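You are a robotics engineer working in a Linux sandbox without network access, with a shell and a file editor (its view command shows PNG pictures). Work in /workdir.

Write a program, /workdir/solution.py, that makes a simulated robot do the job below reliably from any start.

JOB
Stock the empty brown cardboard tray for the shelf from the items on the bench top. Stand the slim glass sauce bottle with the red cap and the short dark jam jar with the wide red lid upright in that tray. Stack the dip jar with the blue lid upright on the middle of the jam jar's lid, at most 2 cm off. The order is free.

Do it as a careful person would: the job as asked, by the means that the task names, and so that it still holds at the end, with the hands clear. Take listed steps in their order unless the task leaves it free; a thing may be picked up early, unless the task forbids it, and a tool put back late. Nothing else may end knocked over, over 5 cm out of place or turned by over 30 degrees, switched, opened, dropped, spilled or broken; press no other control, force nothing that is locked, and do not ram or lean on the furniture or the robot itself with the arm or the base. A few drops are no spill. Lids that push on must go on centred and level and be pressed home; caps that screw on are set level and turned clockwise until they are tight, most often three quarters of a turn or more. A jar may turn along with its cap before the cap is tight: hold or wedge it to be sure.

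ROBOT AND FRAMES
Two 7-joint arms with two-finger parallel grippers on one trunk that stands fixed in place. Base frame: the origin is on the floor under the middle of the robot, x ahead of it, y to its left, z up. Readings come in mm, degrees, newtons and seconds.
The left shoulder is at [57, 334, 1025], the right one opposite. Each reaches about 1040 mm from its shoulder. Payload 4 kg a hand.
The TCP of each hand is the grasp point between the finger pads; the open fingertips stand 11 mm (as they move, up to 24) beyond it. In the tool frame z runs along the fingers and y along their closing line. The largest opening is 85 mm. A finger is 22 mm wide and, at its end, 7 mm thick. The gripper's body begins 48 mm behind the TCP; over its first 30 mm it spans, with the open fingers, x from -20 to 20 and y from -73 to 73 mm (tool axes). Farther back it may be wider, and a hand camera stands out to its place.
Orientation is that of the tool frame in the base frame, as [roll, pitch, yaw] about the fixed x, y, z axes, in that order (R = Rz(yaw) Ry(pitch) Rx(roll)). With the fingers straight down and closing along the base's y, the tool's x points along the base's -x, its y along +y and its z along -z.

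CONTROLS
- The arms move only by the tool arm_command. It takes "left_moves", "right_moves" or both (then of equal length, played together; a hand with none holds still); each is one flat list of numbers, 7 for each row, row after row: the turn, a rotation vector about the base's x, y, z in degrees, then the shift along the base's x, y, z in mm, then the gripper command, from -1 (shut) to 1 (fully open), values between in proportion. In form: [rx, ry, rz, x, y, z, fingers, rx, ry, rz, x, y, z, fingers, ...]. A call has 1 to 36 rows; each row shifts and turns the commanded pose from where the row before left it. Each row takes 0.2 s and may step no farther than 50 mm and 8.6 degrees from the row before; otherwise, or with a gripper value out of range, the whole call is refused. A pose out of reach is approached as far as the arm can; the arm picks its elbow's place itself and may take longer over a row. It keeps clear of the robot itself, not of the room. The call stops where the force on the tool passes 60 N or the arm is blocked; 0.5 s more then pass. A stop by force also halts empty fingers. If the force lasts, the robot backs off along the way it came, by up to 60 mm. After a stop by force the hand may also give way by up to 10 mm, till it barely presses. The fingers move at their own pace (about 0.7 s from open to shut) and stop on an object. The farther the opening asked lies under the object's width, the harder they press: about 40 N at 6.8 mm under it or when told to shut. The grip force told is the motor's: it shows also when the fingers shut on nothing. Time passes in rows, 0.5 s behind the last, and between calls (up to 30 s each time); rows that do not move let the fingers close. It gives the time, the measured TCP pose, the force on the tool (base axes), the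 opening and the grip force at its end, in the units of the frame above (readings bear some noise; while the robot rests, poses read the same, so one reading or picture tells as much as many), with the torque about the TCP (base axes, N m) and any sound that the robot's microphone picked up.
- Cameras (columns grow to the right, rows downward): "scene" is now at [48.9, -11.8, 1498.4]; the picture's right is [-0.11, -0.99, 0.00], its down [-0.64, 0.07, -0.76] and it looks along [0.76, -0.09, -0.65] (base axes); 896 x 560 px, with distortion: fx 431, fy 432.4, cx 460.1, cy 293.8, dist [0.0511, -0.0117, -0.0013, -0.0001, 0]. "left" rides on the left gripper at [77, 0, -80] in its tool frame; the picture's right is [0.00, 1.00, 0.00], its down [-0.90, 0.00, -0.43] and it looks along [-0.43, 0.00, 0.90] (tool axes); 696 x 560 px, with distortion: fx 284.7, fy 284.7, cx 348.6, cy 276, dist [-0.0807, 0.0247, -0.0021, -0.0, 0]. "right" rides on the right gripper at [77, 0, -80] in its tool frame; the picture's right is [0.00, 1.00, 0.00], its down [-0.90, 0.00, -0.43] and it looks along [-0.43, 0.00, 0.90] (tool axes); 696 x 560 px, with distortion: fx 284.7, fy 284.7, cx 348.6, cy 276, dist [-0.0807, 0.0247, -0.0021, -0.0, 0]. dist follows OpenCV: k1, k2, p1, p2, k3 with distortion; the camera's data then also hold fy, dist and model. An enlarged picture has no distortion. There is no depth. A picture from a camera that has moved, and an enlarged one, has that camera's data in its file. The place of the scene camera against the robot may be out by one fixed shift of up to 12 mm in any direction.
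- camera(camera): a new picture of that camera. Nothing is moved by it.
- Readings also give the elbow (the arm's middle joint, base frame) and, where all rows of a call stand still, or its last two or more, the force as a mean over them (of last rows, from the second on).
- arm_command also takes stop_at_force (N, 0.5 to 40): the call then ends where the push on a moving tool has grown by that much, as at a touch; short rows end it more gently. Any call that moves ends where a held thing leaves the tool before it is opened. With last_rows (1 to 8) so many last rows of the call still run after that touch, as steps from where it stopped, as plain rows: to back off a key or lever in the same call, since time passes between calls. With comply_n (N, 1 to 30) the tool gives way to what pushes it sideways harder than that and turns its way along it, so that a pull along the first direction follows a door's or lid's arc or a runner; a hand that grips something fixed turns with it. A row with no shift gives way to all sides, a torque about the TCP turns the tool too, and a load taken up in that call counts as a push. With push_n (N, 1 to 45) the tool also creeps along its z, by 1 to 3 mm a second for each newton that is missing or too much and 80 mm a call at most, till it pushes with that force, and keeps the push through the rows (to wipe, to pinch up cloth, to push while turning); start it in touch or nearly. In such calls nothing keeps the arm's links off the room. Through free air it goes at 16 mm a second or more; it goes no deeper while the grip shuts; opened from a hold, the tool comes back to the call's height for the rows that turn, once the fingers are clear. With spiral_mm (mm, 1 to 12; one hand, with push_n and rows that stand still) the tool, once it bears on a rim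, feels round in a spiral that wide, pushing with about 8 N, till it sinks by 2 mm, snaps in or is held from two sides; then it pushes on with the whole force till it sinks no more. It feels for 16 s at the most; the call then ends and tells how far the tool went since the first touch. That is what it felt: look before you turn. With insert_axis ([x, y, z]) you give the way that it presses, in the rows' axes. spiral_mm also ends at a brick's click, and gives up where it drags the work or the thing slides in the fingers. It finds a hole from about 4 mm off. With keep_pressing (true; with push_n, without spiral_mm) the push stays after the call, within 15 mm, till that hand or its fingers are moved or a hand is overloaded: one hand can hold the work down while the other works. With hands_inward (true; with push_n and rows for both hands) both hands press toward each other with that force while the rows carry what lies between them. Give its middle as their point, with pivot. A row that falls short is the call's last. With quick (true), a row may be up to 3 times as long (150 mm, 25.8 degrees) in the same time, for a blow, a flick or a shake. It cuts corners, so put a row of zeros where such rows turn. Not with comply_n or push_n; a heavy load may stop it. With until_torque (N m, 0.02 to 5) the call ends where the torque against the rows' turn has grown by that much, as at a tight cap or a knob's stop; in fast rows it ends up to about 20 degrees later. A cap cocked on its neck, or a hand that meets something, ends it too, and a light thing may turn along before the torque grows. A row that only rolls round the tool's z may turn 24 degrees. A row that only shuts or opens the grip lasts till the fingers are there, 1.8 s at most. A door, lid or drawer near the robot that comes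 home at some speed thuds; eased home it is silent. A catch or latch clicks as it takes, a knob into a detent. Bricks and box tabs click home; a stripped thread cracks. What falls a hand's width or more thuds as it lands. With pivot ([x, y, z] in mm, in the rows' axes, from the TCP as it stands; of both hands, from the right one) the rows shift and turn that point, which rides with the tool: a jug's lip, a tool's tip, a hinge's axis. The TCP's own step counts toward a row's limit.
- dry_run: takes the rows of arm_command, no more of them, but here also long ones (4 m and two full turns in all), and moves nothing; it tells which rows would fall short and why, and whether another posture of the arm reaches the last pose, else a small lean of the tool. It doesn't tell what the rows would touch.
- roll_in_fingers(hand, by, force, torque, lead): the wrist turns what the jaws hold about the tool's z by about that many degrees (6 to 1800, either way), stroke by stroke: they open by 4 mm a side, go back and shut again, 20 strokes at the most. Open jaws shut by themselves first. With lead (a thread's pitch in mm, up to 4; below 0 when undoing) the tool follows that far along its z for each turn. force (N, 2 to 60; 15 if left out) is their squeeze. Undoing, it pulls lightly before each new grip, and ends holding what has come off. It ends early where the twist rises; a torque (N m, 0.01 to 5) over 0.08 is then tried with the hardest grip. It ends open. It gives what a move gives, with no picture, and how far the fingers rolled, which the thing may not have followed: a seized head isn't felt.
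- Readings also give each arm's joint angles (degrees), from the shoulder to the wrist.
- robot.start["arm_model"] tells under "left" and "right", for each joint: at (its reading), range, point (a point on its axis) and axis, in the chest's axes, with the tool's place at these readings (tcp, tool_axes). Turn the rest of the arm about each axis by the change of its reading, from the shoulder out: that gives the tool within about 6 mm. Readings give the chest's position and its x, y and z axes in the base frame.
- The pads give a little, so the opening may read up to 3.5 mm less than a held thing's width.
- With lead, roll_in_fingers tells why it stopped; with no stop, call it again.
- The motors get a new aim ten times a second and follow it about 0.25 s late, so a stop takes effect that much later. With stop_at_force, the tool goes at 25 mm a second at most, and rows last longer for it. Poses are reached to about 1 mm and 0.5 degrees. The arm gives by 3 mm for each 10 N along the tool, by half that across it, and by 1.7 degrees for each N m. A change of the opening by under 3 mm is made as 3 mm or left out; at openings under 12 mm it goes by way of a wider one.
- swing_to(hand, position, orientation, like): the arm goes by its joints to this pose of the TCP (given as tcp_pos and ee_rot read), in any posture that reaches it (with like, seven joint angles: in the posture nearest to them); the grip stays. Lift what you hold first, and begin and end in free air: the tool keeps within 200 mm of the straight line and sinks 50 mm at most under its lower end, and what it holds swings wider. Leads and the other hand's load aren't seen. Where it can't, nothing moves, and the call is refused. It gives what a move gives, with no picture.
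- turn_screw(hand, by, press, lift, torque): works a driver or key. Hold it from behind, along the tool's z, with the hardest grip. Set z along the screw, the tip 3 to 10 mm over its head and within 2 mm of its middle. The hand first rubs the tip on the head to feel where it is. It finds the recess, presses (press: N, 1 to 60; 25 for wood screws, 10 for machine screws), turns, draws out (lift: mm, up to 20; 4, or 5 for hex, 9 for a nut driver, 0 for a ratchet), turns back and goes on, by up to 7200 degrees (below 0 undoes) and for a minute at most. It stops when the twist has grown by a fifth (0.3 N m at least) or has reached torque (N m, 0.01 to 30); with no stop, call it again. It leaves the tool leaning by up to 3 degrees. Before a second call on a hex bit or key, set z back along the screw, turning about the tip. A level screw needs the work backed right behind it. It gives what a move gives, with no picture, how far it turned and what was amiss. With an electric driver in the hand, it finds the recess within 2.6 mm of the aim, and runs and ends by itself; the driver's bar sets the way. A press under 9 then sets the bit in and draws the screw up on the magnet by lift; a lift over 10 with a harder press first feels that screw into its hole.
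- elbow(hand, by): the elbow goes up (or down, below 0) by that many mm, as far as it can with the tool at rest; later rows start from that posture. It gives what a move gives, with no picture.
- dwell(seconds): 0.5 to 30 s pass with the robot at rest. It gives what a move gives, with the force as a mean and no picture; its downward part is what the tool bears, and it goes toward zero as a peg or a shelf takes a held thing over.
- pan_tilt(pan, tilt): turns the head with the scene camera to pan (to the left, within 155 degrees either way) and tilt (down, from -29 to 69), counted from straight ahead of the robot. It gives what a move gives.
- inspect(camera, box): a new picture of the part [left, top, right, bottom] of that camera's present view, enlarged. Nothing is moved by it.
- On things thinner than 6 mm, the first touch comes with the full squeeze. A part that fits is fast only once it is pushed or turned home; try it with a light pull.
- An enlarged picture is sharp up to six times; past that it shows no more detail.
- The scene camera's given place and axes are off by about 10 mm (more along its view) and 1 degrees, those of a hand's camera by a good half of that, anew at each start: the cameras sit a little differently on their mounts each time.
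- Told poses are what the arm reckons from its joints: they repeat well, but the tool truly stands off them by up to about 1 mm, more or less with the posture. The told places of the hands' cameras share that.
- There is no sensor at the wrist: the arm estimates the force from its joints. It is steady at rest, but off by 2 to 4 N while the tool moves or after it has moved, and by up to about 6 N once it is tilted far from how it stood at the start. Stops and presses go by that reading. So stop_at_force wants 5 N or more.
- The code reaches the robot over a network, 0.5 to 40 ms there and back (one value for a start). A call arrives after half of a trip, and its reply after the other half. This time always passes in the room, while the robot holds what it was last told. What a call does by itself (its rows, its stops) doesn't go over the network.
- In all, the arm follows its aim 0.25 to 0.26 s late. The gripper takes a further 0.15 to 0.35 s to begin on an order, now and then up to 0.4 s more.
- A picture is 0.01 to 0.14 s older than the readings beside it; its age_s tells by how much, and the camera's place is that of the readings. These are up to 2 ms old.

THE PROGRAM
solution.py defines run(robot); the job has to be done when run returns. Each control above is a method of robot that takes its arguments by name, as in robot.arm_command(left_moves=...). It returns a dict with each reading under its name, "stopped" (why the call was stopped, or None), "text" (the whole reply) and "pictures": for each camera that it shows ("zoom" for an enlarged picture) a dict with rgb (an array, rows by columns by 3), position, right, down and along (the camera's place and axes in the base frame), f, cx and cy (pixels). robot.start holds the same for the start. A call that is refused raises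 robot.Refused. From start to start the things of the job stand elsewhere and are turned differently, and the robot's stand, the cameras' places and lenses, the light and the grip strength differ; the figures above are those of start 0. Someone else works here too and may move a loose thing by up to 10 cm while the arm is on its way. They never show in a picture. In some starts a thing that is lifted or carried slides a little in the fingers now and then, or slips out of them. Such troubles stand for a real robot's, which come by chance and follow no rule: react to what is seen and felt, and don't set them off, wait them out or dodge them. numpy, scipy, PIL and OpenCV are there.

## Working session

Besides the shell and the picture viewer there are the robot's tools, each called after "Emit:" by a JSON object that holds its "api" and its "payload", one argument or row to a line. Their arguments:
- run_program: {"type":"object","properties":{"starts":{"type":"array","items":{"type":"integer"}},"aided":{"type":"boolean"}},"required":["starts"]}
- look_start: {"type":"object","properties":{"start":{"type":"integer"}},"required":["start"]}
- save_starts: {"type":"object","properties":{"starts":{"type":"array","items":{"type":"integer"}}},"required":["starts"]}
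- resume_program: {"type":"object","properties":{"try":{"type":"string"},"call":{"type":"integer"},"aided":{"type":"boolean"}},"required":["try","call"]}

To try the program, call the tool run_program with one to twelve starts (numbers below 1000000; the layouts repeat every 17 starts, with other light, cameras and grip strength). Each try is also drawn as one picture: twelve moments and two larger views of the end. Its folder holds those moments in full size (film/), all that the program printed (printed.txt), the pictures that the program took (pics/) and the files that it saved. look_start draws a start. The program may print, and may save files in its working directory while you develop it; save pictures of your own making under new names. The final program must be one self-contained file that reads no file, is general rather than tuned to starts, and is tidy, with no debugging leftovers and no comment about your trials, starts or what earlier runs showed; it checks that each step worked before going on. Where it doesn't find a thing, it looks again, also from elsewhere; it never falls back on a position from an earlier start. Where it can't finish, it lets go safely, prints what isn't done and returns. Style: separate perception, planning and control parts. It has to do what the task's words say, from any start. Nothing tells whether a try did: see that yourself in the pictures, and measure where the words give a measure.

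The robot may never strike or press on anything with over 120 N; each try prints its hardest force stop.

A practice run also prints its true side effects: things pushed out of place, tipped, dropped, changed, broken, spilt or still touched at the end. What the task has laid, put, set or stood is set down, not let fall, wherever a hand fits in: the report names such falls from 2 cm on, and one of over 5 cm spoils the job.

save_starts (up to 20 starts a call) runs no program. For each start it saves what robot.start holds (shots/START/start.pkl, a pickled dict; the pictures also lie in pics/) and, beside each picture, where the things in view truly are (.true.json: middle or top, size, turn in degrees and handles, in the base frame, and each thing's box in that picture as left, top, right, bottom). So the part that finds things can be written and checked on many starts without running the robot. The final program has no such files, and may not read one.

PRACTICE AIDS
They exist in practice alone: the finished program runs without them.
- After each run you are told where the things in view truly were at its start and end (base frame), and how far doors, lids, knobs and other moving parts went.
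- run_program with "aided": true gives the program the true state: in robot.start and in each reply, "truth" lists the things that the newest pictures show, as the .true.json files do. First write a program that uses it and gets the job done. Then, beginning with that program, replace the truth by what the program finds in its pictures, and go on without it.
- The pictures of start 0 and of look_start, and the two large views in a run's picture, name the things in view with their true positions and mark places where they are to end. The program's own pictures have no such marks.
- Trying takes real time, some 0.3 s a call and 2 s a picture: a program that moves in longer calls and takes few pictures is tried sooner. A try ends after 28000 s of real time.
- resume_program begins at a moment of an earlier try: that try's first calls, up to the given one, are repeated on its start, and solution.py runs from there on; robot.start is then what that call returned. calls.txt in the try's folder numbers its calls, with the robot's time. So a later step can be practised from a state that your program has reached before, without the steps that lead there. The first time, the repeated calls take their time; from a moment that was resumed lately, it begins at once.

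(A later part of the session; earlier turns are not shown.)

```bash
cd /workdir && sed -n 1,480p solution.py
```

```text
"""Stock the cardboard tray: stand the sauce bottle and the jam jar in it, stack the dip jar on the jam jar.

Lengths are in mm and angles in degrees, in the robot's base frame unless stated otherwise.
"""
import itertools
from dataclasses import dataclass, replace
from functools import cache, cached_property, partial

import cv2
import numpy as np
from scipy.optimize import least_squares, minimize
from scipy.spatial.transform import Rotation

UP = np.array([0.0, 0.0, 1.0])
RING = np.array([[np.cos(angle), np.sin(angle)] for angle in np.radians(np.arange(0, 360, 10))])
UPRIGHT, LYING = 0.0, 90.0
BENCH_Z = 760.0
TRAY_HALF = np.array([145.0, 100.0])
TRAY_WALL = 3.0
TRAY_RIM_Z = BENCH_Z + 45.0
TRAY_FLOOR_Z = BENCH_Z + 4.0


@dataclass(frozen=True)
class Product:
    """A jar or bottle: a round body under a coloured lid. Depths count down from its top."""
    name: str
    colour: str
    radius: float
    height: float
    lid_radius: float
    lid_height: float
    shoulder_depth: float
    grip_depth: float


BOTTLE = Product("sauce bottle", "red", 23.5, 197.0, 14.5, 19.0, 72.0, 10.0)
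JAM = Product("jam jar", "red", 35.5, 101.0, 32.5, 12.0, 18.0, 31.0)
DIP = Product("dip jar", "blue", 32.0, 103.0, 31.0, 18.0, 18.0, 31.0)
PRODUCTS = (BOTTLE, JAM, DIP)


def direction(heading):
    return np.array([np.cos(np.radians(heading)), np.sin(np.radians(heading)), 0.0])


def heading_of(vector):
    return float(np.degrees(np.arctan2(vector[1], vector[0])))


def angle_between(a, b):
    return float(np.degrees(np.arctan2(np.linalg.norm(np.cross(a, b)), a @ b)))


def gap(a, b):
    """Level distance between two points."""
    return float(np.hypot(a[0] - b[0], a[1] - b[1]))


class Setback(Exception):
    """A step did not work; the robot has to look again before it goes on."""


@dataclass
class Pose:
    """The tool centre point and the tool's orientation."""
    position: np.ndarray
    rotation: Rotation

    @classmethod
    def of(cls, position, heading, lean):
        """Fingers leaning from straight down toward the heading, closing level, with the camera on top."""
        return cls(np.array(position, float), Rotation.from_euler("ZYX", [heading, -lean, 180], degrees=True))

    @property
    def closing_line(self):
        return self.rotation.apply([0.0, 1.0, 0.0])

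    def shifted(self, shift):
        return Pose(self.position + shift, self.rotation)

    def at_height(self, z):
        return self.shifted(UP * (z - self.position[2]))

    def slid_to_height(self, z):
        """The pose at that height, reached square to the closing line, so that the fingers brush nothing."""
        way = UP - self.closing_line * self.closing_line[2]
        return self.shifted(way * (z - self.position[2]) / way[2])

    def rolled(self, angle):
        return Pose(self.position, self.rotation * Rotation.from_euler("z", angle, degrees=True))


@dataclass
class Item:
    """Where a product is: the middle of its lid and its axis, from the foot to the lid."""
    product: Product
    lid: np.ndarray
    axis: np.ndarray
    doubt: float = 0.0

    @classmethod
    def resting(cls, product, place, support_z, heading=0.0, tilt=UPRIGHT):
        """The product with its lid over that place, tilted toward the heading, on a level surface."""
        axis = direction(heading) * np.sin(np.radians(tilt)) + UP * np.cos(np.radians(tilt))
        item = cls(product, np.array([place[0], place[1], 0.0]), axis)
        item.lid[2] = support_z - item.bottom_z
        return item

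    def at_depth(self, depth):
        return self.lid + np.multiply.outer(self.product.lid_height / 2 - depth, self.axis)

    @property
    def top(self):
        return self.at_depth(0.0)

    @property
    def foot(self):
        return self.at_depth(self.product.height)

    @property
    def base(self):
        """The point under the item's middle, level with its underside."""
        return np.append(self.at_depth(self.product.height / 2)[:2], self.bottom_z)

    @property
    def spine(self):
        return self.at_depth(np.linspace(0.0, self.product.height, 5))

    @property
    def tilt(self):
        return angle_between(self.axis, UP)

    @property
    def fallen(self):
        return self.tilt > 20

    @property
    def bulge(self):
        """How far the body stands out above and below its axis."""
        return self.product.radius * np.hypot(*self.axis[:2])

    @property
    def bottom_z(self):
        return min(self.foot[2], self.at_depth(self.product.shoulder_depth)[2]) - self.bulge

    @property
    def top_z(self):
        return max(self.foot[2], self.top[2]) + self.bulge

    def rim(self, depth, radius):
        """Points on a circle round the axis."""
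        across = np.cross(self.axis, [1.0, 0.0, 0.0] if abs(self.axis[0]) < 0.7 else [0.0, 1.0, 0.0])
        across /= np.linalg.norm(across)
        return self.at_depth(depth) + radius * RING @ np.array([across, np.cross(self.axis, across)])

    def seen_from(self, pose):
        """The item in the frame of a tool at that pose."""
        back = pose.rotation.inv()
        return Item(self.product, back.apply(self.lid - pose.position), back.apply(self.axis))

    def centred(self):
        """An item given in the tool's frame, as the fingers square it up when they shut."""
        axis = self.axis * [1, 0, 1]
        return Item(self.product, self.lid * [1, 0, 1], axis / np.linalg.norm(axis))

    def carried_to(self, pose):
        """An item given in the tool's frame, with the tool at that pose."""
        return Item(self.product, pose.position + pose.rotation.apply(self.lid), pose.rotation.apply(self.axis))


@dataclass
class Tray:
    """The tray's middle on its floor and the heading of its long side."""
    centre: np.ndarray
    heading: float

    @property
    def axes(self):
        return np.array([direction(self.heading), direction(self.heading + 90)])

    def room(self, points):
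        """Distance from points to the nearest wall; below zero outside the tray."""
        return (TRAY_HALF - TRAY_WALL - np.abs((points - self.centre) @ self.axes.T)).min(axis=-1)

    def support_z(self, point):
        return TRAY_FLOOR_Z if self.room(point) > 0 else BENCH_Z


class Bench:
    """What is known of the bench: the tray, the items that are not in a hand, and its front edge."""

    def __init__(self):
        self.tray = None
        self.items = {}
        self.edge_x = None

    def others(self, *products):
        return [item for product, item in self.items.items() if product not in products]


# ---------------------------------------------------------------- perception

SEARCH_X = np.arange(400.0, 1000.0, 4.0)
SEARCH_Y = np.arange(-720.0, 820.0, 4.0)
CELL = 4.0
MOUNT_SPREAD = {"scene": np.array([9, 9, 13, 0.8, 0.8, 0.8]),
                "left": np.array([4.5, 4.5, 9, 0.4, 0.4, 0.4]),
                "right": np.array([4.5, 4.5, 9, 0.4, 0.4, 0.4])}


class View:
    """One picture, undistorted and white-balanced, with its camera's place, which is known to within slack."""

    def __init__(self, camera, picture, mount, slack):
        self.camera = camera
        self.slack = slack
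        self.focus = np.array([picture["f"], picture.get("fy", picture["f"])])
        self.middle = np.array([picture["cx"], picture["cy"]])
        self.told_position = np.array(picture["position"], float)
        self.told_axes = Rotation.from_matrix(np.array([picture[k] for k in ("right", "down", "along")]).T)
        lens = np.diag([*self.focus, 1.0])
        lens[:2, 2] = self.middle
        self.rgb = cv2.undistort(np.ascontiguousarray(picture["rgb"]), lens,
                                 np.array(picture.get("dist", np.zeros(5)), float))
        self.size = np.array(self.rgb.shape[1::-1])
        self.place(mount)

    def place(self, mount):
        """Apply a correction of the camera's mount: a shift and a turn in the camera's own axes."""
        self.position = self.told_position + self.told_axes.apply(mount[:3])
        self.axes = (self.told_axes * Rotation.from_rotvec(mount[3:], degrees=True)).as_matrix()

    def project(self, points):
        local = (points - self.position) @ self.axes
        return self.middle + self.focus * local[..., :2] / np.maximum(local[..., 2:], 1.0)

    def range_to(self, point):
        return float(np.linalg.norm(point - self.position))

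    def shows(self, pixels, border=3):
        return ((pixels >= border) & (pixels < self.size - border)).all(axis=-1)

    @cached_property
    def colours(self):
        """How red, blue and brown each pixel is, from 0 to 1."""
        rgb = cv2.GaussianBlur(self.rgb.astype(np.float32), (0, 0), 0.7)
        sample = rgb[::4, ::4].reshape(-1, 3)
        bright = sample.max(axis=1)
        grey = sample[(np.ptp(sample, axis=1) < 0.3 * bright + 1) & (bright < 250)]
        white = np.median(grey[grey.sum(axis=1) >= np.percentile(grey.sum(axis=1), 70)], axis=0)
        r, g, b = np.moveaxis(rgb * (160 / np.maximum(white, 1)), 2, 0)
        maps = {"red": (r - g - np.abs(g - b)) / (r + g + 30) / 0.4,
                "blue": (b - g - 2 * np.abs(g - r)) / (b + g + 30) / 0.45,
                "brown": (r - b - 3 * np.abs(g - b - 0.55 * (r - b))) / (r + b + 20) / 0.2}
        return {name: np.clip(strength, 0, 1).astype(np.float32) for name, strength in maps.items()}

    def sample(self, colour, pixels):
        return cv2.remap(self.colours[colour], np.clip(pixels, -9, 9999).astype(np.float32), None, cv2.INTER_LINEAR)

    def from_above(self, colour, z):
        """The colour's strength on the level plane at height z, over the search grid."""
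        x, y = np.meshgrid(SEARCH_X, SEARCH_Y, indexing="ij")
        return self.sample(colour, self.project(np.dstack([x, y, np.full_like(x, z)])))


class Outline:
    """Points round the outline of a convex shape in a view, each with the colour edge found near it."""
    POINTS = 64

    def __init__(self, view, colour, corners, reach):
        self.view = view
        pixels = view.project(corners)
        hull = cv2.convexHull(pixels.astype(np.float32), returnPoints=False).ravel()
        following = np.roll(hull, -1)
        sides = pixels[following] - pixels[hull]
        lengths = np.linalg.norm(sides, axis=1) + 1e-9
        along = (np.arange(self.POINTS) + 0.5) / self.POINTS * lengths.sum()
        side = np.searchsorted(np.cumsum(lengths), along)
        self.first, self.second = hull[side], following[side]
        self.share = 1 - ((np.cumsum(lengths)[side] - along) / lengths[side])[:, None]
        self.normals = sides[side, ::-1] * [1, -1] / lengths[side, None]
        points = self.points(corners)
        offsets = np.arange(-reach - 2, reach + 2.1, 0.25)
        profile = view.sample(colour, points[:, None] + offsets[:, None] * self.normals[:, None])
        total = np.cumsum(np.pad(profile, ((0, 0), (1, 0))), axis=1)
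        inside, outside = (total[:, 8:-9] - total[:, :-17]) / 8, (total[:, 17:] - total[:, 9:-8]) / 8
        steps = (inside - outside) * (outside < 0.45)
        offsets = offsets[8:-8]
        best = np.argmax(steps * (1 - 0.3 * np.abs(offsets) / reach), axis=1)
        self.edges = points + offsets[best, None] * self.normals
        self.in_view = view.shows(self.edges)
        self.found = self.in_view & (steps[np.arange(self.POINTS), best] > 0.2)

    def points(self, corners):
        pixels = self.view.project(corners)
        return pixels[self.first] * (1 - self.share) + pixels[self.second] * self.share

    def misses(self, corners):
        return ((self.points(corners) - self.edges) * self.normals).sum(axis=1)[self.found]


def fit_outline(views, colour, shape, start, spread, reaches):
    """Adjust a shape's parameters until its outline lies on the colour's edges in the views.

    Returns the parameters and, for each view, the share of the outline that is matched.
    """
    values = start = np.array(start, float)
    for reach in reaches:
        outlines = [Outline(view, colour, shape(values), reach) for view in views]

        def misses(trial):
            corners = shape(trial)
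            return np.concatenate([outline.misses(corners) for outline in outlines] + [(trial - start) / spread])

        values = least_squares(misses, values, loss="cauchy", f_scale=max(0.8, reach / 4), max_nfev=12).x
    corners = shape(values)
    tolerances = [1.0 + 0.008 * min(np.ptp(view.project(corners), axis=0).max(), 250) for view in views]
    return values, np.array([(np.abs(outline.misses(corners)) < tolerance).sum() / Outline.POINTS
                             for outline, tolerance in zip(outlines, tolerances)])


def lid_corners(item):
    return np.vstack([item.rim(depth, item.product.lid_radius) for depth in (0, item.product.lid_height)])


def tray_corners(values):
    tray = Tray(np.array([values[0], values[1], 0.0]), values[2])
    ring = tray.centre + np.array([[1, 1], [1, -1], [-1, -1], [-1, 1]]) * TRAY_HALF @ tray.axes
    return np.vstack([ring + UP * BENCH_Z, ring + UP * TRAY_RIM_Z])


def peaks(score, least, count, apart):
    """The places of the highest separate maxima of a map over the search grid."""
    score, found = score.copy(), []
    while len(found) < count and score.max() > least:
        i, j = np.unravel_index(score.argmax(), score.shape)
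        found.append(np.array([SEARCH_X[i], SEARCH_Y[j], 0.0]))
        cv2.circle(score, (int(j), int(i)), int(apart / CELL), -1.0, -1)
    return found


def contrast(strength, inside, around):
    """Mean strength inside a template, less that around it, with the template at each place."""
    return cv2.filter2D(strength, -1, inside / inside.sum() - around / around.sum(), borderType=cv2.BORDER_CONSTANT)


def lid_seeds(view, product, z):
    """Places where a patch of about the lid's size and colour shows, if it is at height z."""
    span = np.arange(-16, 17) * CELL
    radius = np.hypot(*np.meshgrid(span, span)) / product.lid_radius
    score = contrast(view.from_above(product.colour, z), radius < 1, (radius > 1.4) & (radius < 2))
    return peaks(score, 0.25, 3, 2 * product.lid_radius)


@dataclass
class Sighting:
    """A lid found in one view: its middle in the picture, its range by its size, and the outline's match."""
    view: View
    item: Item
    pixel: np.ndarray
    range: float
    match: float


def sighting_doubt(view, lid, match):
    return view.slack * (0.1 + view.range_to(lid) / 1000) / match ** 2


def sight_standing(view, start):
    """Fit the lid of a standing item near a guess; None where no lid of that size is there."""
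    if not view.shows(view.project(start.lid), border=0):
        return None
    corners = lid_corners(start) - start.lid
    distance = view.range_to(start.lid)
    radius = view.focus[0] * start.product.lid_radius / distance
    reach = float(np.clip(0.4 * radius, 4, 24))
    size_slack = min(view.slack / distance, 0.2) + 1.0 / radius
    (dx, dy, growth), (match,) = fit_outline(
        [view], start.product.colour, lambda v: start.lid + [v[0], v[1], 0.0] + corners * (1 + v[2]),
        [0, 0, 0], np.array([30, 30, size_slack / 2]), (reach, reach / 2, 3))
    if match < 0.4 or abs(growth) > size_slack:
        return None
    lid = start.lid + [dx, dy, 0.0]
    item = Item(start.product, lid, UP, sighting_doubt(view, lid, match))
    return Sighting(view, item, view.project(lid), view.range_to(lid) / (1 + growth), match)


def sight_candidates(view, product, support_z, last):
    """All that looks like the product standing in a view; support_z gives the surface's height at a place."""
    seeds = lid_seeds(view, product, Item.resting(product, UP, support_z(UP)).lid[2])
    if last is not None and all(gap(seed, last.lid) > 4 for seed in seeds):
        seeds.append(last.lid)
    sightings = [sight_standing(view, Item.resting(product, seed, support_z(seed))) for seed in seeds]
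    return [sighting for sighting in sightings if sighting]


class Patch:
    """The part of a view round a lid, at a fixed scale, in which a drawn item is compared with what is seen."""
    CELL = 2.0

    def __init__(self, view, product, lid):
        half = int((product.height + 50) / self.CELL)
        cells = np.dstack(np.meshgrid(np.arange(2 * half), np.arange(2 * half)))
        self.view = view
        self.scale = view.range_to(lid) / view.focus[0] / self.CELL
        self.corner = view.project(lid) - half / self.scale
        pixels = (self.corner + cells / self.scale).astype(np.float32)
        smooth = cv2.GaussianBlur(view.rgb, (0, 0), 0.8 / self.scale)
        shade = np.log(cv2.remap(smooth, pixels, None, cv2.INTER_LINEAR, borderMode=cv2.BORDER_REPLICATE) + 12.0)
        edges = cv2.morphologyEx(shade, cv2.MORPH_GRADIENT, np.ones((3, 3))).max(axis=2)
        busy = cv2.morphologyEx(np.clip((edges - 0.1) / 0.15, 0, 1), cv2.MORPH_CLOSE, np.ones((11, 11)))
        self.busy = (busy * (1 - view.sample("brown", pixels))).astype(np.float32)
        near = np.linalg.norm(cells - half, axis=2) * self.CELL < 2 * product.lid_radius + 20
        self.colour = view.sample(product.colour, pixels) * near

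    def draw(self, item, radius, *depths):
        """The silhouette of a cylinder round the item's axis, from 0 to 1."""
        cells = (self.view.project(np.vstack([item.rim(depth, radius) for depth in depths])) - self.corner) * self.scale
        hull = cv2.convexHull(np.clip(16 * cells, -9999, 9999).astype(np.int32))
        return cv2.fillConvexPoly(np.zeros(self.busy.shape, np.uint8), hull, 255, cv2.LINE_AA, 4) / np.float32(255)

    def match(self, item):
        """How well the lid covers its colour, and how far the labelled body stands out from the plain ground."""
        product = item.product
        lid = self.draw(item, product.lid_radius - 1.5, 0, product.lid_height - 1)
        body = self.draw(item, product.radius, product.shoulder_depth + 12, product.height)
        ground = self.draw(item, product.radius + 14, product.shoulder_depth, product.height + 14)
        ground *= (1 - body) * (1 - lid)
        if item.axis @ (self.view.position - item.lid) < 0:
            lid *= 1 - body
        overlap = np.vdot(lid, self.colour) / (np.linalg.norm(lid) * np.linalg.norm(self.colour) + 1)
        inside, outside = (np.vdot(mask, self.busy) / (mask.sum() + 1) for mask in (body, ground))
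        return overlap * (0.6 + 0.5 * inside - 0.25 * outside)


def fallen_seeds(view, product, bench):
    """Where the lid of the lying product would be, for each patch of its colour that is of about its size."""
    coloured = (view.colours[product.colour] > 0.35).astype(np.uint8)
    _, _, boxes, middles = cv2.connectedComponentsWithStats(coloured)
    rays = np.c_[(middles - view.middle) / view.focus, np.ones(len(middles))] @ view.axes.T
    depths = (BENCH_Z + product.radius - view.position[2]) / np.minimum(rays[:, 2], -0.1)
    seeds = view.position + depths[:, None] * rays
    pixel = depths / view.focus[0] / (2 * product.lid_radius)
    length, area = boxes[:, 2:4].max(axis=1) * pixel, boxes[:, 4] * pixel ** 2
    near, far = [bench.edge_x, SEARCH_Y[0]], [SEARCH_X[-1], SEARCH_Y[-1]]
    on_bench = ((seeds[:, :2] > near) & (seeds[:, :2] < far)).all(axis=1) | (bench.tray.room(seeds) > 0)
    return seeds[on_bench & (length > 0.5) & (length < 2.6) & (area > 0.06)]


def sight_fallen(view, product, seed, support_z, last):
    """The lying or leaning item that best explains a patch of the lid's colour; lying flat is the likelier."""
    patch = Patch(view, product, seed)
    ray = (seed - view.position) / (seed[2] - view.position[2])

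    def item_at(values):
        dx, dy, heading, tilt = values
        item = Item.resting(product, seed, BENCH_Z, heading, tilt)
        item.lid[2] += support_z(item.foot) - BENCH_Z
        item.lid[:2] += ray[:2] * (item.lid[2] - seed[2]) + [dx, dy]
        return item

    def misfit(values):
        return 0.05 * min(abs(values[3] - LYING) / 8, 1) - patch.match(item_at(values))

    starts = sorted(itertools.product([0], [0], range(0, 360, 20), (LYING, 60, 25)), key=misfit)[:2]
    if last and last.fallen:
        starts.append((0, 0, heading_of(last.axis), last.tilt))
    steps = np.vstack([np.zeros(4), np.diag([8, 8, 15, -12])])
    fits = [minimize(misfit, start, method="Nelder-Mead", options={"initial_simplex": start + steps, "maxfev": 120})
            for start in starts]
    best = min(fits, key=lambda fit: fit.fun)
    item, match = item_at(best.x), max(-best.fun, 0.1)
    item.doubt = sighting_doubt(view, item.lid, match)
    return Sighting(view, item, view.project(item.lid), view.range_to(item.lid), match)


def agree(a, b):
    """Whether two estimates of an item can be the same place."""
    return np.linalg.norm(a.lid - b.lid) < min(10 + 2 * (a.doubt + b.doubt), 80)
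```

```bash
cd /workdir && cmp solution.py dev/clean.py && echo same && sed -n 480,960p solution.py
```

```text
same
    return np.linalg.norm(a.lid - b.lid) < min(10 + 2 * (a.doubt + b.doubt), 80)


def best_group(sightings, last):
    """The most convincing sightings that agree on a place, one a view at the most, and their score."""
    sightings = sorted(sightings, key=lambda s: s.match)
    scored = []
    for anchor in sightings:
        group = list({s.view: s for s in sightings if agree(s.item, anchor.item)}.values())
        scored.append((group, evidence(group) + 0.5 * bool(last and agree(anchor.item, last))))
    return max(scored, key=lambda pair: pair[1], default=([], 0.0))


def covers(item, sighting):
    """Whether the sighting lies on that item's lid."""
    view = sighting.view
    radius = view.focus[0] * item.product.lid_radius / view.range_to(item.lid)
    same_colour = item.product.colour == sighting.item.product.colour
    return same_colour and np.linalg.norm(view.project(item.lid) - sighting.pixel) < 0.8 * radius


def evidence(sightings):
    return sum(sighting.match ** 2 for sighting in sightings)


def merge(sightings):
    weights = np.array([sighting.item.doubt ** -2.0 for sighting in sightings])
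    lid = np.average([sighting.item.lid for sighting in sightings], axis=0, weights=weights ** 2)
    return replace(sightings[weights.argmax()].item, lid=lid)


def find_tray(views, last=None):
    """The tray as the views show it, or None."""
    span = np.arange(-56, 57) * CELL
    cells = np.dstack([*np.meshgrid(span, span, indexing="ij"), np.zeros((len(span),) * 2)])
    strength = np.max([view.from_above("brown", (BENCH_Z + TRAY_RIM_Z) / 2) for view in views], axis=0)
    ranked = []
    for heading in range(0, 180, 10):
        room = Tray(np.zeros(3), heading).room(cells)
        score = contrast(strength, room > 0, (room < -25) & (room > -50))
        ranked += [(score.max(), (*place[:2], heading)) for place in peaks(score, 0.2, 1, CELL)]
    starts = [start for _, start in sorted(ranked, reverse=True)[:2]]
    if last is not None:
        starts.append((*last.centre[:2], last.heading))
    best, best_evidence = None, 0.4
    for start in starts:
        fits = [fit_outline([view], "brown", tray_corners, start, np.array([40, 40, 10]), (24, 16, 8, 4))
                for view in views]
        matches = np.array([match for _, (match,) in fits])
        if (matches ** 2).sum() > best_evidence:
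            x, y, heading = np.average([values for values, _ in fits], axis=0,
                                       weights=matches ** 4 / [view.slack ** 2 for view in views])
            best, best_evidence = Tray(np.array([x, y, TRAY_FLOOR_Z]), heading), (matches ** 2).sum()
    return best


def find_edge(views):
    """How far ahead the bench's red front edge runs, or None."""
    profile = np.mean([view.from_above("red", BENCH_Z).mean(axis=1) for view in views], axis=0)
    return float(SEARCH_X[profile.argmax()]) + 10 if profile.max() > 0.1 else None


def fit_held(view, hold, pose):
    """The held item in the tool's frame and the match, allowing for a slide and a turn about the closing line."""
    def hold_at(values):
        turn = Rotation.from_euler("y", values[3], degrees=True)
        return Item(hold.product, hold.lid + values[:3], turn.apply(hold.axis))

    fits = [fit_outline([view], hold.product.colour, lambda v: lid_corners(hold_at(v).carried_to(pose)),
                        [*(-drop * hold.axis), 0], np.array([12, 10, 12, 8]), (24, 12, 6, 3)) for drop in (0, 15)]
    values, (match,) = max(fits, key=lambda fit: fit[1][0])
    return hold_at(values), match


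def hold_after_slide(first_hold, first_fit, fit):
    """The first hold, changed by as much as the fits differ.

    A lid's outline tells little of its tilt, so a turn counts only as far as the lid's shift bears it out.
    What hangs by its cap stays plumb.
    """
    slide = (fit.lid - first_fit.lid) * [1, 0, 1]
    distance, lever = np.linalg.norm(slide), np.linalg.norm(first_hold.lid)
    most = distance / lever if distance > 1.5 and lever > 15 else 0.0
    turn = np.clip(np.arcsin(np.cross(first_fit.axis, fit.axis)[1]), -most, most)
    return Item(fit.product, first_hold.lid + slide, Rotation.from_euler("y", turn).apply(first_hold.axis))


def solve_mounts(landmarks, mounts):
    """The mount corrections that make the sightings of each landmark agree, and the worst miss in pixels."""
    cameras = list(mounts)
    spread = np.concatenate([MOUNT_SPREAD[camera] for camera in cameras])
    views = {sighting.view for sightings in landmarks for sighting in sightings}

    def misses(values):
        for view in views:
            view.place(values[6 * cameras.index(view.camera):][:6])
        found = [0.6 * values[:len(spread)] / spread]
        for sightings, place in zip(landmarks, values[len(spread):].reshape(-1, 2)):
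            for s in sightings:
                lid = np.array([*place, s.item.lid[2]])
                radius = s.view.focus[0] * s.item.product.lid_radius / s.range
                found += [s.view.project(lid) - s.pixel, [radius * (s.view.range_to(lid) / s.range - 1)]]
        return np.concatenate(found)

    start = np.concatenate([mounts[camera] for camera in cameras] + [merge(s).lid[:2] for s in landmarks])
    solved = least_squares(misses, start, loss="soft_l1", f_scale=2.0, max_nfev=40).x
    worst = np.abs(misses(solved)[len(spread):]).max()
    return {camera: solved[6 * i:6 * i + 6] for i, camera in enumerate(cameras)}, worst


class Eyes:
    """Takes the pictures, calibrates the cameras on the lids that they see, and keeps the bench up to date."""

    def __init__(self, robot):
        self.robot = robot
        self.bench = Bench()
        self.mounts = {camera: np.zeros(6) for camera in MOUNT_SPREAD}
        self.calibrated = set()
        self.landmarks = []

    def look(self, camera):
        picture = self.robot.camera(camera=camera)["pictures"][camera]
        slack = 7.0 if camera in self.calibrated else 28.0
        return View(camera, picture, self.mounts[camera], slack * (1.6 if camera == "scene" else 1.0))

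    def look_round(self):
        return [self.look(camera) for camera in self.mounts]

    def sight(self, views, held=None):
        """The sightings of each product that stands on the bench, in the tray or on the jam jar.

        The clearest product is taken first, so that no lid is counted as two things.
        """
        bench = self.bench
        ground = bench.tray.support_z if bench.tray else lambda place: BENCH_Z
        pools = {}
        for product in PRODUCTS:
            if held and product is held.product:
                continue
            supports = [ground, lambda place: ground(place) + JAM.height] if product is DIP else [ground]
            pools[product] = [s for view in views for support in supports
                              for s in sight_candidates(view, product, support, bench.items.get(product))
                              if not (held and covers(held, s))]
        seen = {}
        while any(pools.values()):
            groups = {product: best_group(pool, bench.items.get(product)) for product, pool in pools.items()}
            product = max(groups, key=lambda p: groups[p][1])
            seen[product] = taken = groups[product][0]
            pools = {p: [s for s in pool if not any(t.view is s.view and covers(t.item, s) for t in taken)]
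                     for p, pool in pools.items() if p is not product}
        return seen

    def sight_fallen(self, views, product, standing):
        """The sightings of the product fallen over, leaving out the lids of the others."""
        bench = self.bench
        last = bench.items.get(product)
        others = bench.others(product, *standing) + [merge(s) for p, s in standing.items() if p is not product]
        pool = [sight_fallen(view, product, seed, bench.tray.support_z, last)
                for view in views for seed in fallen_seeds(view, product, bench)]
        return best_group([s for s in pool if s.match > 0.65 and s.item.fallen
                           and not any(covers(other, s) for other in others)], last)[0]

    def update(self, views, held=None, suspects=()):
        """Bring the bench up to date from the views; returns the sightings of each product that was seen.

        Suspects that don't plainly stand are looked for as fallen; other fallen items stay as they were.
        """
        bench = self.bench
        bench.tray = find_tray(views, bench.tray) or bench.tray
        standing, seen = self.sight(views, held), {}
        for product in PRODUCTS:
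            sightings, old = standing.get(product, []), bench.items.get(product)
            if product in suspects and bench.edge_x and not any(s.match > 0.88 for s in sightings):
                sightings = max(sightings, self.sight_fallen(views, product, standing), key=evidence)
            if not sightings or (old and old.fallen and product not in suspects):
                continue
            new = merge(sightings)
            if evidence(sightings) < 0.7 and not (old and agree(new, old)):
                continue
            moved = old is None or np.linalg.norm(new.lid - old.lid) > 2 * new.doubt + old.doubt
            if moved or new.doubt < 1.2 * old.doubt:
                bench.items[product] = new
            seen[product] = sightings
        return seen

    def calibrate(self, views, product=None):
        """Refine the mounts on views of a bench that stood still; False where they don't agree.

        A product that is named has to show in all of the views but one.
        """
        clear = {p: [s for s in sightings if s.match > 0.75] for p, sightings in self.sight(views).items()}
        fresh = [sightings for sightings in clear.values() if len(sightings) > 1]
        if not fresh or (product and len(clear.get(product, [])) < len(views) - 1):
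            return False
        mounts, worst = solve_mounts(self.landmarks + fresh, self.mounts)
        if worst < 3.5:
            self.landmarks += fresh
            self.mounts = mounts
        for view in views:
            view.place(self.mounts[view.camera])
        return worst < 3.5


# ---------------------------------------------------------------- planning

SIDES = {"left": 1.0, "right": -1.0}
SHOULDER = np.array([57.0, 334.0, 1025.0])
UPPER_ARM, FOREARM, WRIST_TO_TCP = 421.0, 314.0, 310.0
WRIST_RANGE = (265.0, 722.0)
MOST_WRIST_BEND = 112.0
TRAVEL_Z = TRAY_FLOOR_Z + JAM.height + DIP.height + 72.0
BENCH_GAP = 26.0
CARRY_GAP = 16.0
SCOOP = 22.0
HAND_CAMERA = np.array([77.0, 0.0, -80.0])
HAND_BALLS = np.array([  # middle in the tool's frame and radius: fingertips open and on a jar, palm, wrist, cameras
    [x, side * y, z, radius] for side in (1, -1) for x, y, z, radius in (
        (6, 46, 7, 5), (-6, 46, 7, 5), (6, 39, 10, 5), (-6, 39, 10, 5), (0, 50, -24, 14), (0, 52, -48, 22),
        (0, 42, -78, 28), (55, 25, -165, 30))
] + [[0, 0, -80, 32], [0, 0, -110, 52], [0, 0, -170, 50], [0, 0, -230, 50], [0, 0, -310, 55], [77, 0, -85, 25]], float)


def shoulder(hand):
    return SHOULDER * [1, SIDES[hand], 1]


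def straight_heading(hand, point):
    return heading_of(point - shoulder(hand))


def to_wrist(hand, pose):
    return pose.position - WRIST_TO_TCP * pose.rotation.apply(UP) - shoulder(hand)


def reach_left(hand, pose):
    """About how much farther out the tool could go, with the elbow up, before elbow or wrist is at its end."""
    line = to_wrist(hand, pose)
    distance = np.linalg.norm(line)
    droop = np.arccos(np.clip((distance ** 2 + FOREARM ** 2 - UPPER_ARM ** 2) / (2 * distance * FOREARM), -1, 1))
    pitch = np.arcsin(line[2] / distance) - droop
    bend = angle_between(direction(heading_of(line)) * np.cos(pitch) + UP * np.sin(pitch), pose.rotation.apply(UP))
    return min(WRIST_RANGE[1] - distance, 3 * (MOST_WRIST_BEND - bend))


def rest_pose(hand):
    """Clear of the work and of the head's view, with the hand's camera facing the middle of the bench."""
    return Pose.of([510, 420 * SIDES[hand], 1090], -25 * SIDES[hand], 40)


def lookout_poses(hand):
    return [Pose.of([x, y * SIDES[hand], 1090], heading * SIDES[hand], 35)
            for x, y, heading in ((620, 460, 10), (720, 300, 0), (620, 120, -20))]


def raised(hand, pose, z=TRAVEL_Z):
    """The pose at that height, drawn in toward the shoulder where it would be out of reach there."""
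    pose = pose.at_height(z)
    for _ in range(4):
        short = 15 - reach_left(hand, pose)
        if short > 0:
            pose = pose.shifted(-short * direction(straight_heading(hand, pose.position)))
    return pose


def turns_between(hand, start, end, shares):
    """Orientations on the way from one pose to another that never roll the wrist through its stop."""
    angles = []
    for pose in (start, end):
        centre = np.array([straight_heading(hand, pose.position), 0, 180])
        angles.append((pose.rotation.as_euler("ZYX", degrees=True) - centre + 180) % 360 - 180 + centre)
    return Rotation.from_euler("ZYX", angles[0] + np.outer(shares, angles[1] - angles[0]), degrees=True)


class Obstacles:
    """The tray and the items on the bench, but for the ignored products; each item is a row of upright columns."""

    def __init__(self, bench, *ignored):
        self.tray = bench.tray
        self.columns = np.array([[x, y, item.product.radius, z + item.bulge] for item in bench.others(*ignored)
                                 for x, y, z in item.spine] + [[0.0, 0.0, 0.0, 0.0]])

    def beside(self, points):
        return np.linalg.norm(points[:, None, :2] - self.columns[:, :2], axis=2) - self.columns[:, 2]

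    def clearance(self, pose, hold=None):
        """The least distance from the hand, and from what it holds, to an item.

        It is zero where the hand meets the bench or the tray, or would get a wall between its fingers.
        """
        balls, radii = pose.position + pose.rotation.apply(HAND_BALLS[:, :3]), HAND_BALLS[:, 3]
        off_wall = (self.tray.room(balls) + TRAY_WALL / 2) * np.sign(self.tray.room(pose.position))
        if (balls[:, 2] - radii < np.where(off_wall < radii + TRAY_WALL + 1, TRAY_RIM_Z, TRAY_FLOOR_Z)).any():
            return 0.0
        over = balls[:, 2:] - self.columns[:, 3]
        least = (np.hypot(np.maximum(self.beside(balls), 0), np.maximum(over, 0)) - radii[:, None]).min()
        if hold:
            item = hold.carried_to(pose)
            over = item.spine[:, 2:] - item.bulge - self.columns[:, 3]
            least = min(least, np.maximum(self.beside(item.spine) - item.product.radius, over + 15).min())
        return least


def tightness(hand, pose, obstacles, hold=None):
    """A cost that grows near the end of the arm's reach and near obstacles; infinite where it won't do."""
    reach = min(np.linalg.norm(to_wrist(hand, pose)) - WRIST_RANGE[0], reach_left(hand, pose))
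    room = obstacles.clearance(pose, hold) if reach >= 0 else 0.0
    return np.inf if room < 3 else max(0, 30 - reach) + 3 * max(0, 35 - room)


def descent_cost(hand, pose, obstacles):
    """The tightness of coming down to the pose from the travel height."""
    halfway = pose.shifted((raised(hand, pose).position - pose.position) / 2)
    return tightness(hand, pose, obstacles) + tightness(hand, halfway, obstacles)


def best_release(hand, hold, spot, tilt, obstacles):
    """The cost and the pose of the best heading at which the held item rests on the spot with that tilt.

    An item that is laid down gets its lid turned away from the far side, so that it can be stood up from there.
    """
    lean = np.degrees(np.arctan2(hold.axis[0], -hold.axis[2])) - tilt
    options = []
    for swivel in range(-75, 76, 15) if tilt == UPRIGHT else (-135, -120, -105, 105, 120, 135):
        pose = Pose.of(spot, straight_heading(hand, spot) + swivel, lean)
        pose = pose.shifted(spot - hold.carried_to(pose).base)
        options.append((0.4 * abs(swivel) + descent_cost(hand, pose, obstacles), pose))
    return min(options, key=lambda option: option[0])


def around(product, spot):
    """The products that don't count as obstacles where this one is set on that spot."""
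    return (product, JAM) if spot[2] > TRAY_FLOOR_Z + JAM.height - 10 else (product,)


@dataclass
class Grip:
    """How a hand takes an item: how deep, its lean from the item's axis, its turn about it, how far off the axis."""
    hand: str
    depth: float
    lean: float
    turn: float
    aside: float = 0.0
    above: float = 0.0

    def on(self, item):
        pose = Pose.of(item.at_depth(self.depth), heading_of(item.axis), self.lean - item.tilt)
        pose.rotation = Rotation.from_rotvec(item.axis * self.turn, degrees=True) * pose.rotation
        return pose.slid_to_height(pose.position[2] + self.above).shifted(self.aside * pose.closing_line)

    def way_in(self, item):
        """The poses down to the grip; in a scoop the open fingers first roll the item away from the tray's wall."""
        grasp = self.on(item)
        if abs(self.aside) < SCOOP:
            return [grasp]
        over_rim = grasp.at_height(max(TRAY_RIM_Z + 18, grasp.position[2]))
        return [over_rim.shifted(-self.aside * grasp.closing_line), over_rim, grasp]

    def tightness(self, item, obstacles):
        return max(descent_cost(self.hand, pose, obstacles) for pose in self.way_in(item))

    def width(self, product):
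        return 2 * (product.lid_radius if self.depth < product.lid_height else product.radius) - 1


def grips(hand, item, tilt):
    """The ways to take an item that is to be set down with that tilt, each with a cost.

    A standing item is taken from above. A fallen one is taken across its body: from the lid's side
    to stand it up, from the foot's side to lay it elsewhere.
    """
    product, straight = item.product, straight_heading(hand, item.lid)
    stretch = 0.1 * gap(item.lid, shoulder(hand))
    if not item.fallen:
        for lean, swivel in itertools.product(range(20, 66, 5), range(-75, 76, 15)):
            yield stretch + abs(lean - 28) + 0.4 * abs(swivel), Grip(hand, product.grip_depth, lean, straight + swivel)
        return
    if tilt == UPRIGHT:
        depth, best_lean, leans = product.shoulder_depth + 13, 68, range(50, 81, 10)
    else:
        depth, best_lean, leans = 0.7 * product.height, 110, range(92, 125, 8)
    slack = 39 - product.radius
    sides = [*itertools.product(range(-35, 36, 7), (0, -slack, slack), (0, 5)), (0, -SCOOP, 0), (0, SCOOP, 0)]
    for lean, (turn, aside, above) in itertools.product(leans, sides):
        grip = Grip(hand, depth, lean, turn, aside, above)
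        if camera_can_watch(item.seen_from(grip.on(item))):
            yield stretch + abs(lean - best_lean) + abs(turn) + 3 * (abs(aside) + above), grip


def camera_can_watch(hold):
    """Whether the lid of a held item stays clear of the hand's camera and within its picture."""
    offset = hold.top - HAND_CAMERA
    return np.linalg.norm(offset) > hold.product.lid_radius + 28 and offset[0] < 0.3 * offset[2]


def plan_grip(bench, product, spot, tilt, hands):
    """The best grip on the product with which it can also be set on the spot with that tilt, or None."""
    item = bench.items[product]
    here, there = (Obstacles(bench, *around(product, place)) for place in (item.base, spot))

    @cache
    def release_cost(hand, depth, lean):
        return best_release(hand, item.seen_from(Grip(hand, depth, lean, 0).on(item)), spot, tilt, there)[0]

    best_cost, best = np.inf, None
    for cost, grip in sorted((option for hand in hands for option in grips(hand, item, tilt)), key=lambda o: o[0]):
        if cost < best_cost:
            cost += grip.tightness(item, here)
        if cost < best_cost:
            cost += release_cost(grip.hand, grip.depth, grip.lean)
        if cost < best_cost:
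            best_cost, best = cost, grip
    return best


def plan_release(bench, hand, hold, spot, tilt):
    cost, pose = best_release(hand, hold, spot, tilt, Obstacles(bench, *around(hold.product, spot)))
    if not np.isfinite(cost):
        raise Setback(f"the {hand} hand can't reach the place for the {hold.product.name}")
    return pose


def carry_height(bench, item, spot, back_x):
    """How high the item's underside travels: low over the bench, on ramps up to the tray and to the spot.

    Clutter may lie behind back_x, so there it goes as high as over the tray.
    """
    margin = item.product.radius + 20
    off_tray = min(-bench.tray.room(item.spine).max() - margin, back_x - item.base[0])
    off_spot = gap(item.base, spot) - margin - JAM.radius
    return max(BENCH_Z + BENCH_GAP, TRAY_RIM_Z + CARRY_GAP - max(0, off_tray), spot[2] + CARRY_GAP - max(0, off_spot))


def plan_route(bench, hand, hold, start, release):
    """Poses, up to 25 mm apart, that carry the held item over the bench, round the others, to above its place."""
    obstacles = Obstacles(bench, hold.product)
    origin, spot = hold.carried_to(start).base, hold.carried_to(release).base
    back_x = max(origin[0], spot[0]) + 50
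    line = release.position - start.position
    across = direction(heading_of(line) + 90)
    turn = np.degrees((release.rotation * start.rotation.inv()).magnitude())
    options = []
    for extra, offset, share in itertools.product((0, 90, 185), range(-160, 161, 20), (0.5, 0.25, 0.75)):
        via = start.position + share * line + offset * across
        length = gap(start.position, via) + gap(via, release.position)
        options.append((length + 2 * extra, extra, via, gap(start.position, via) / max(length, 1e-6), length))
    best_cost, best = np.inf, None
    for cost, extra, via, knee, length in sorted(options, key=lambda option: option[0]):
        route, worst = [], 0.0
        shares = np.linspace(0, 1, 2 + int(max(length / 25, turn / 8)))
        for share, rotation in zip(shares, turns_between(hand, start, release, shares)):
            if cost + worst >= best_cost:
                break
            place = [np.interp(share, (0, knee, 1), values) for values in zip(start.position, via, release.position)]
            pose = Pose(np.array(place), rotation)
            item = hold.carried_to(pose)
            bottom_z = max(BENCH_Z + BENCH_GAP + extra, carry_height(bench, item, spot, back_x))
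            route.append(pose.shifted(UP * (bottom_z - item.bottom_z)))
            if share > 0:
                overhang = max(0.0, bench.edge_x + hold.product.radius - item.base[0])
                worst = max(worst, 3 * tightness(hand, route[-1], obstacles, hold) + 5 * overhang)
        if cost + worst < best_cost:
            best_cost, best = cost + worst, route
    if best is None:
        raise Setback(f"no clear way for the {hold.product.name}")
    return best


def next_leg(route, hold, start):
    """The part of the route up to the next look: the lift, the low stretch, or all that is left."""
    if route[0].position[2] > start.position[2] + 15:
        return route[:1]
    low = list(itertools.takewhile(lambda pose: hold.carried_to(pose).bottom_z < BENCH_Z + BENCH_GAP + 1, route))
    return low if len(low) > 3 else route


def crowding(places, items, wanted):
    """For each place, by how much the nearest item is closer than wanted."""
    distances = [np.linalg.norm(places[:, :2] - point[:2], axis=1) for item in items for point in item.spine]
    return wanted - np.min([np.full(len(places), wanted), *distances], axis=0)
```

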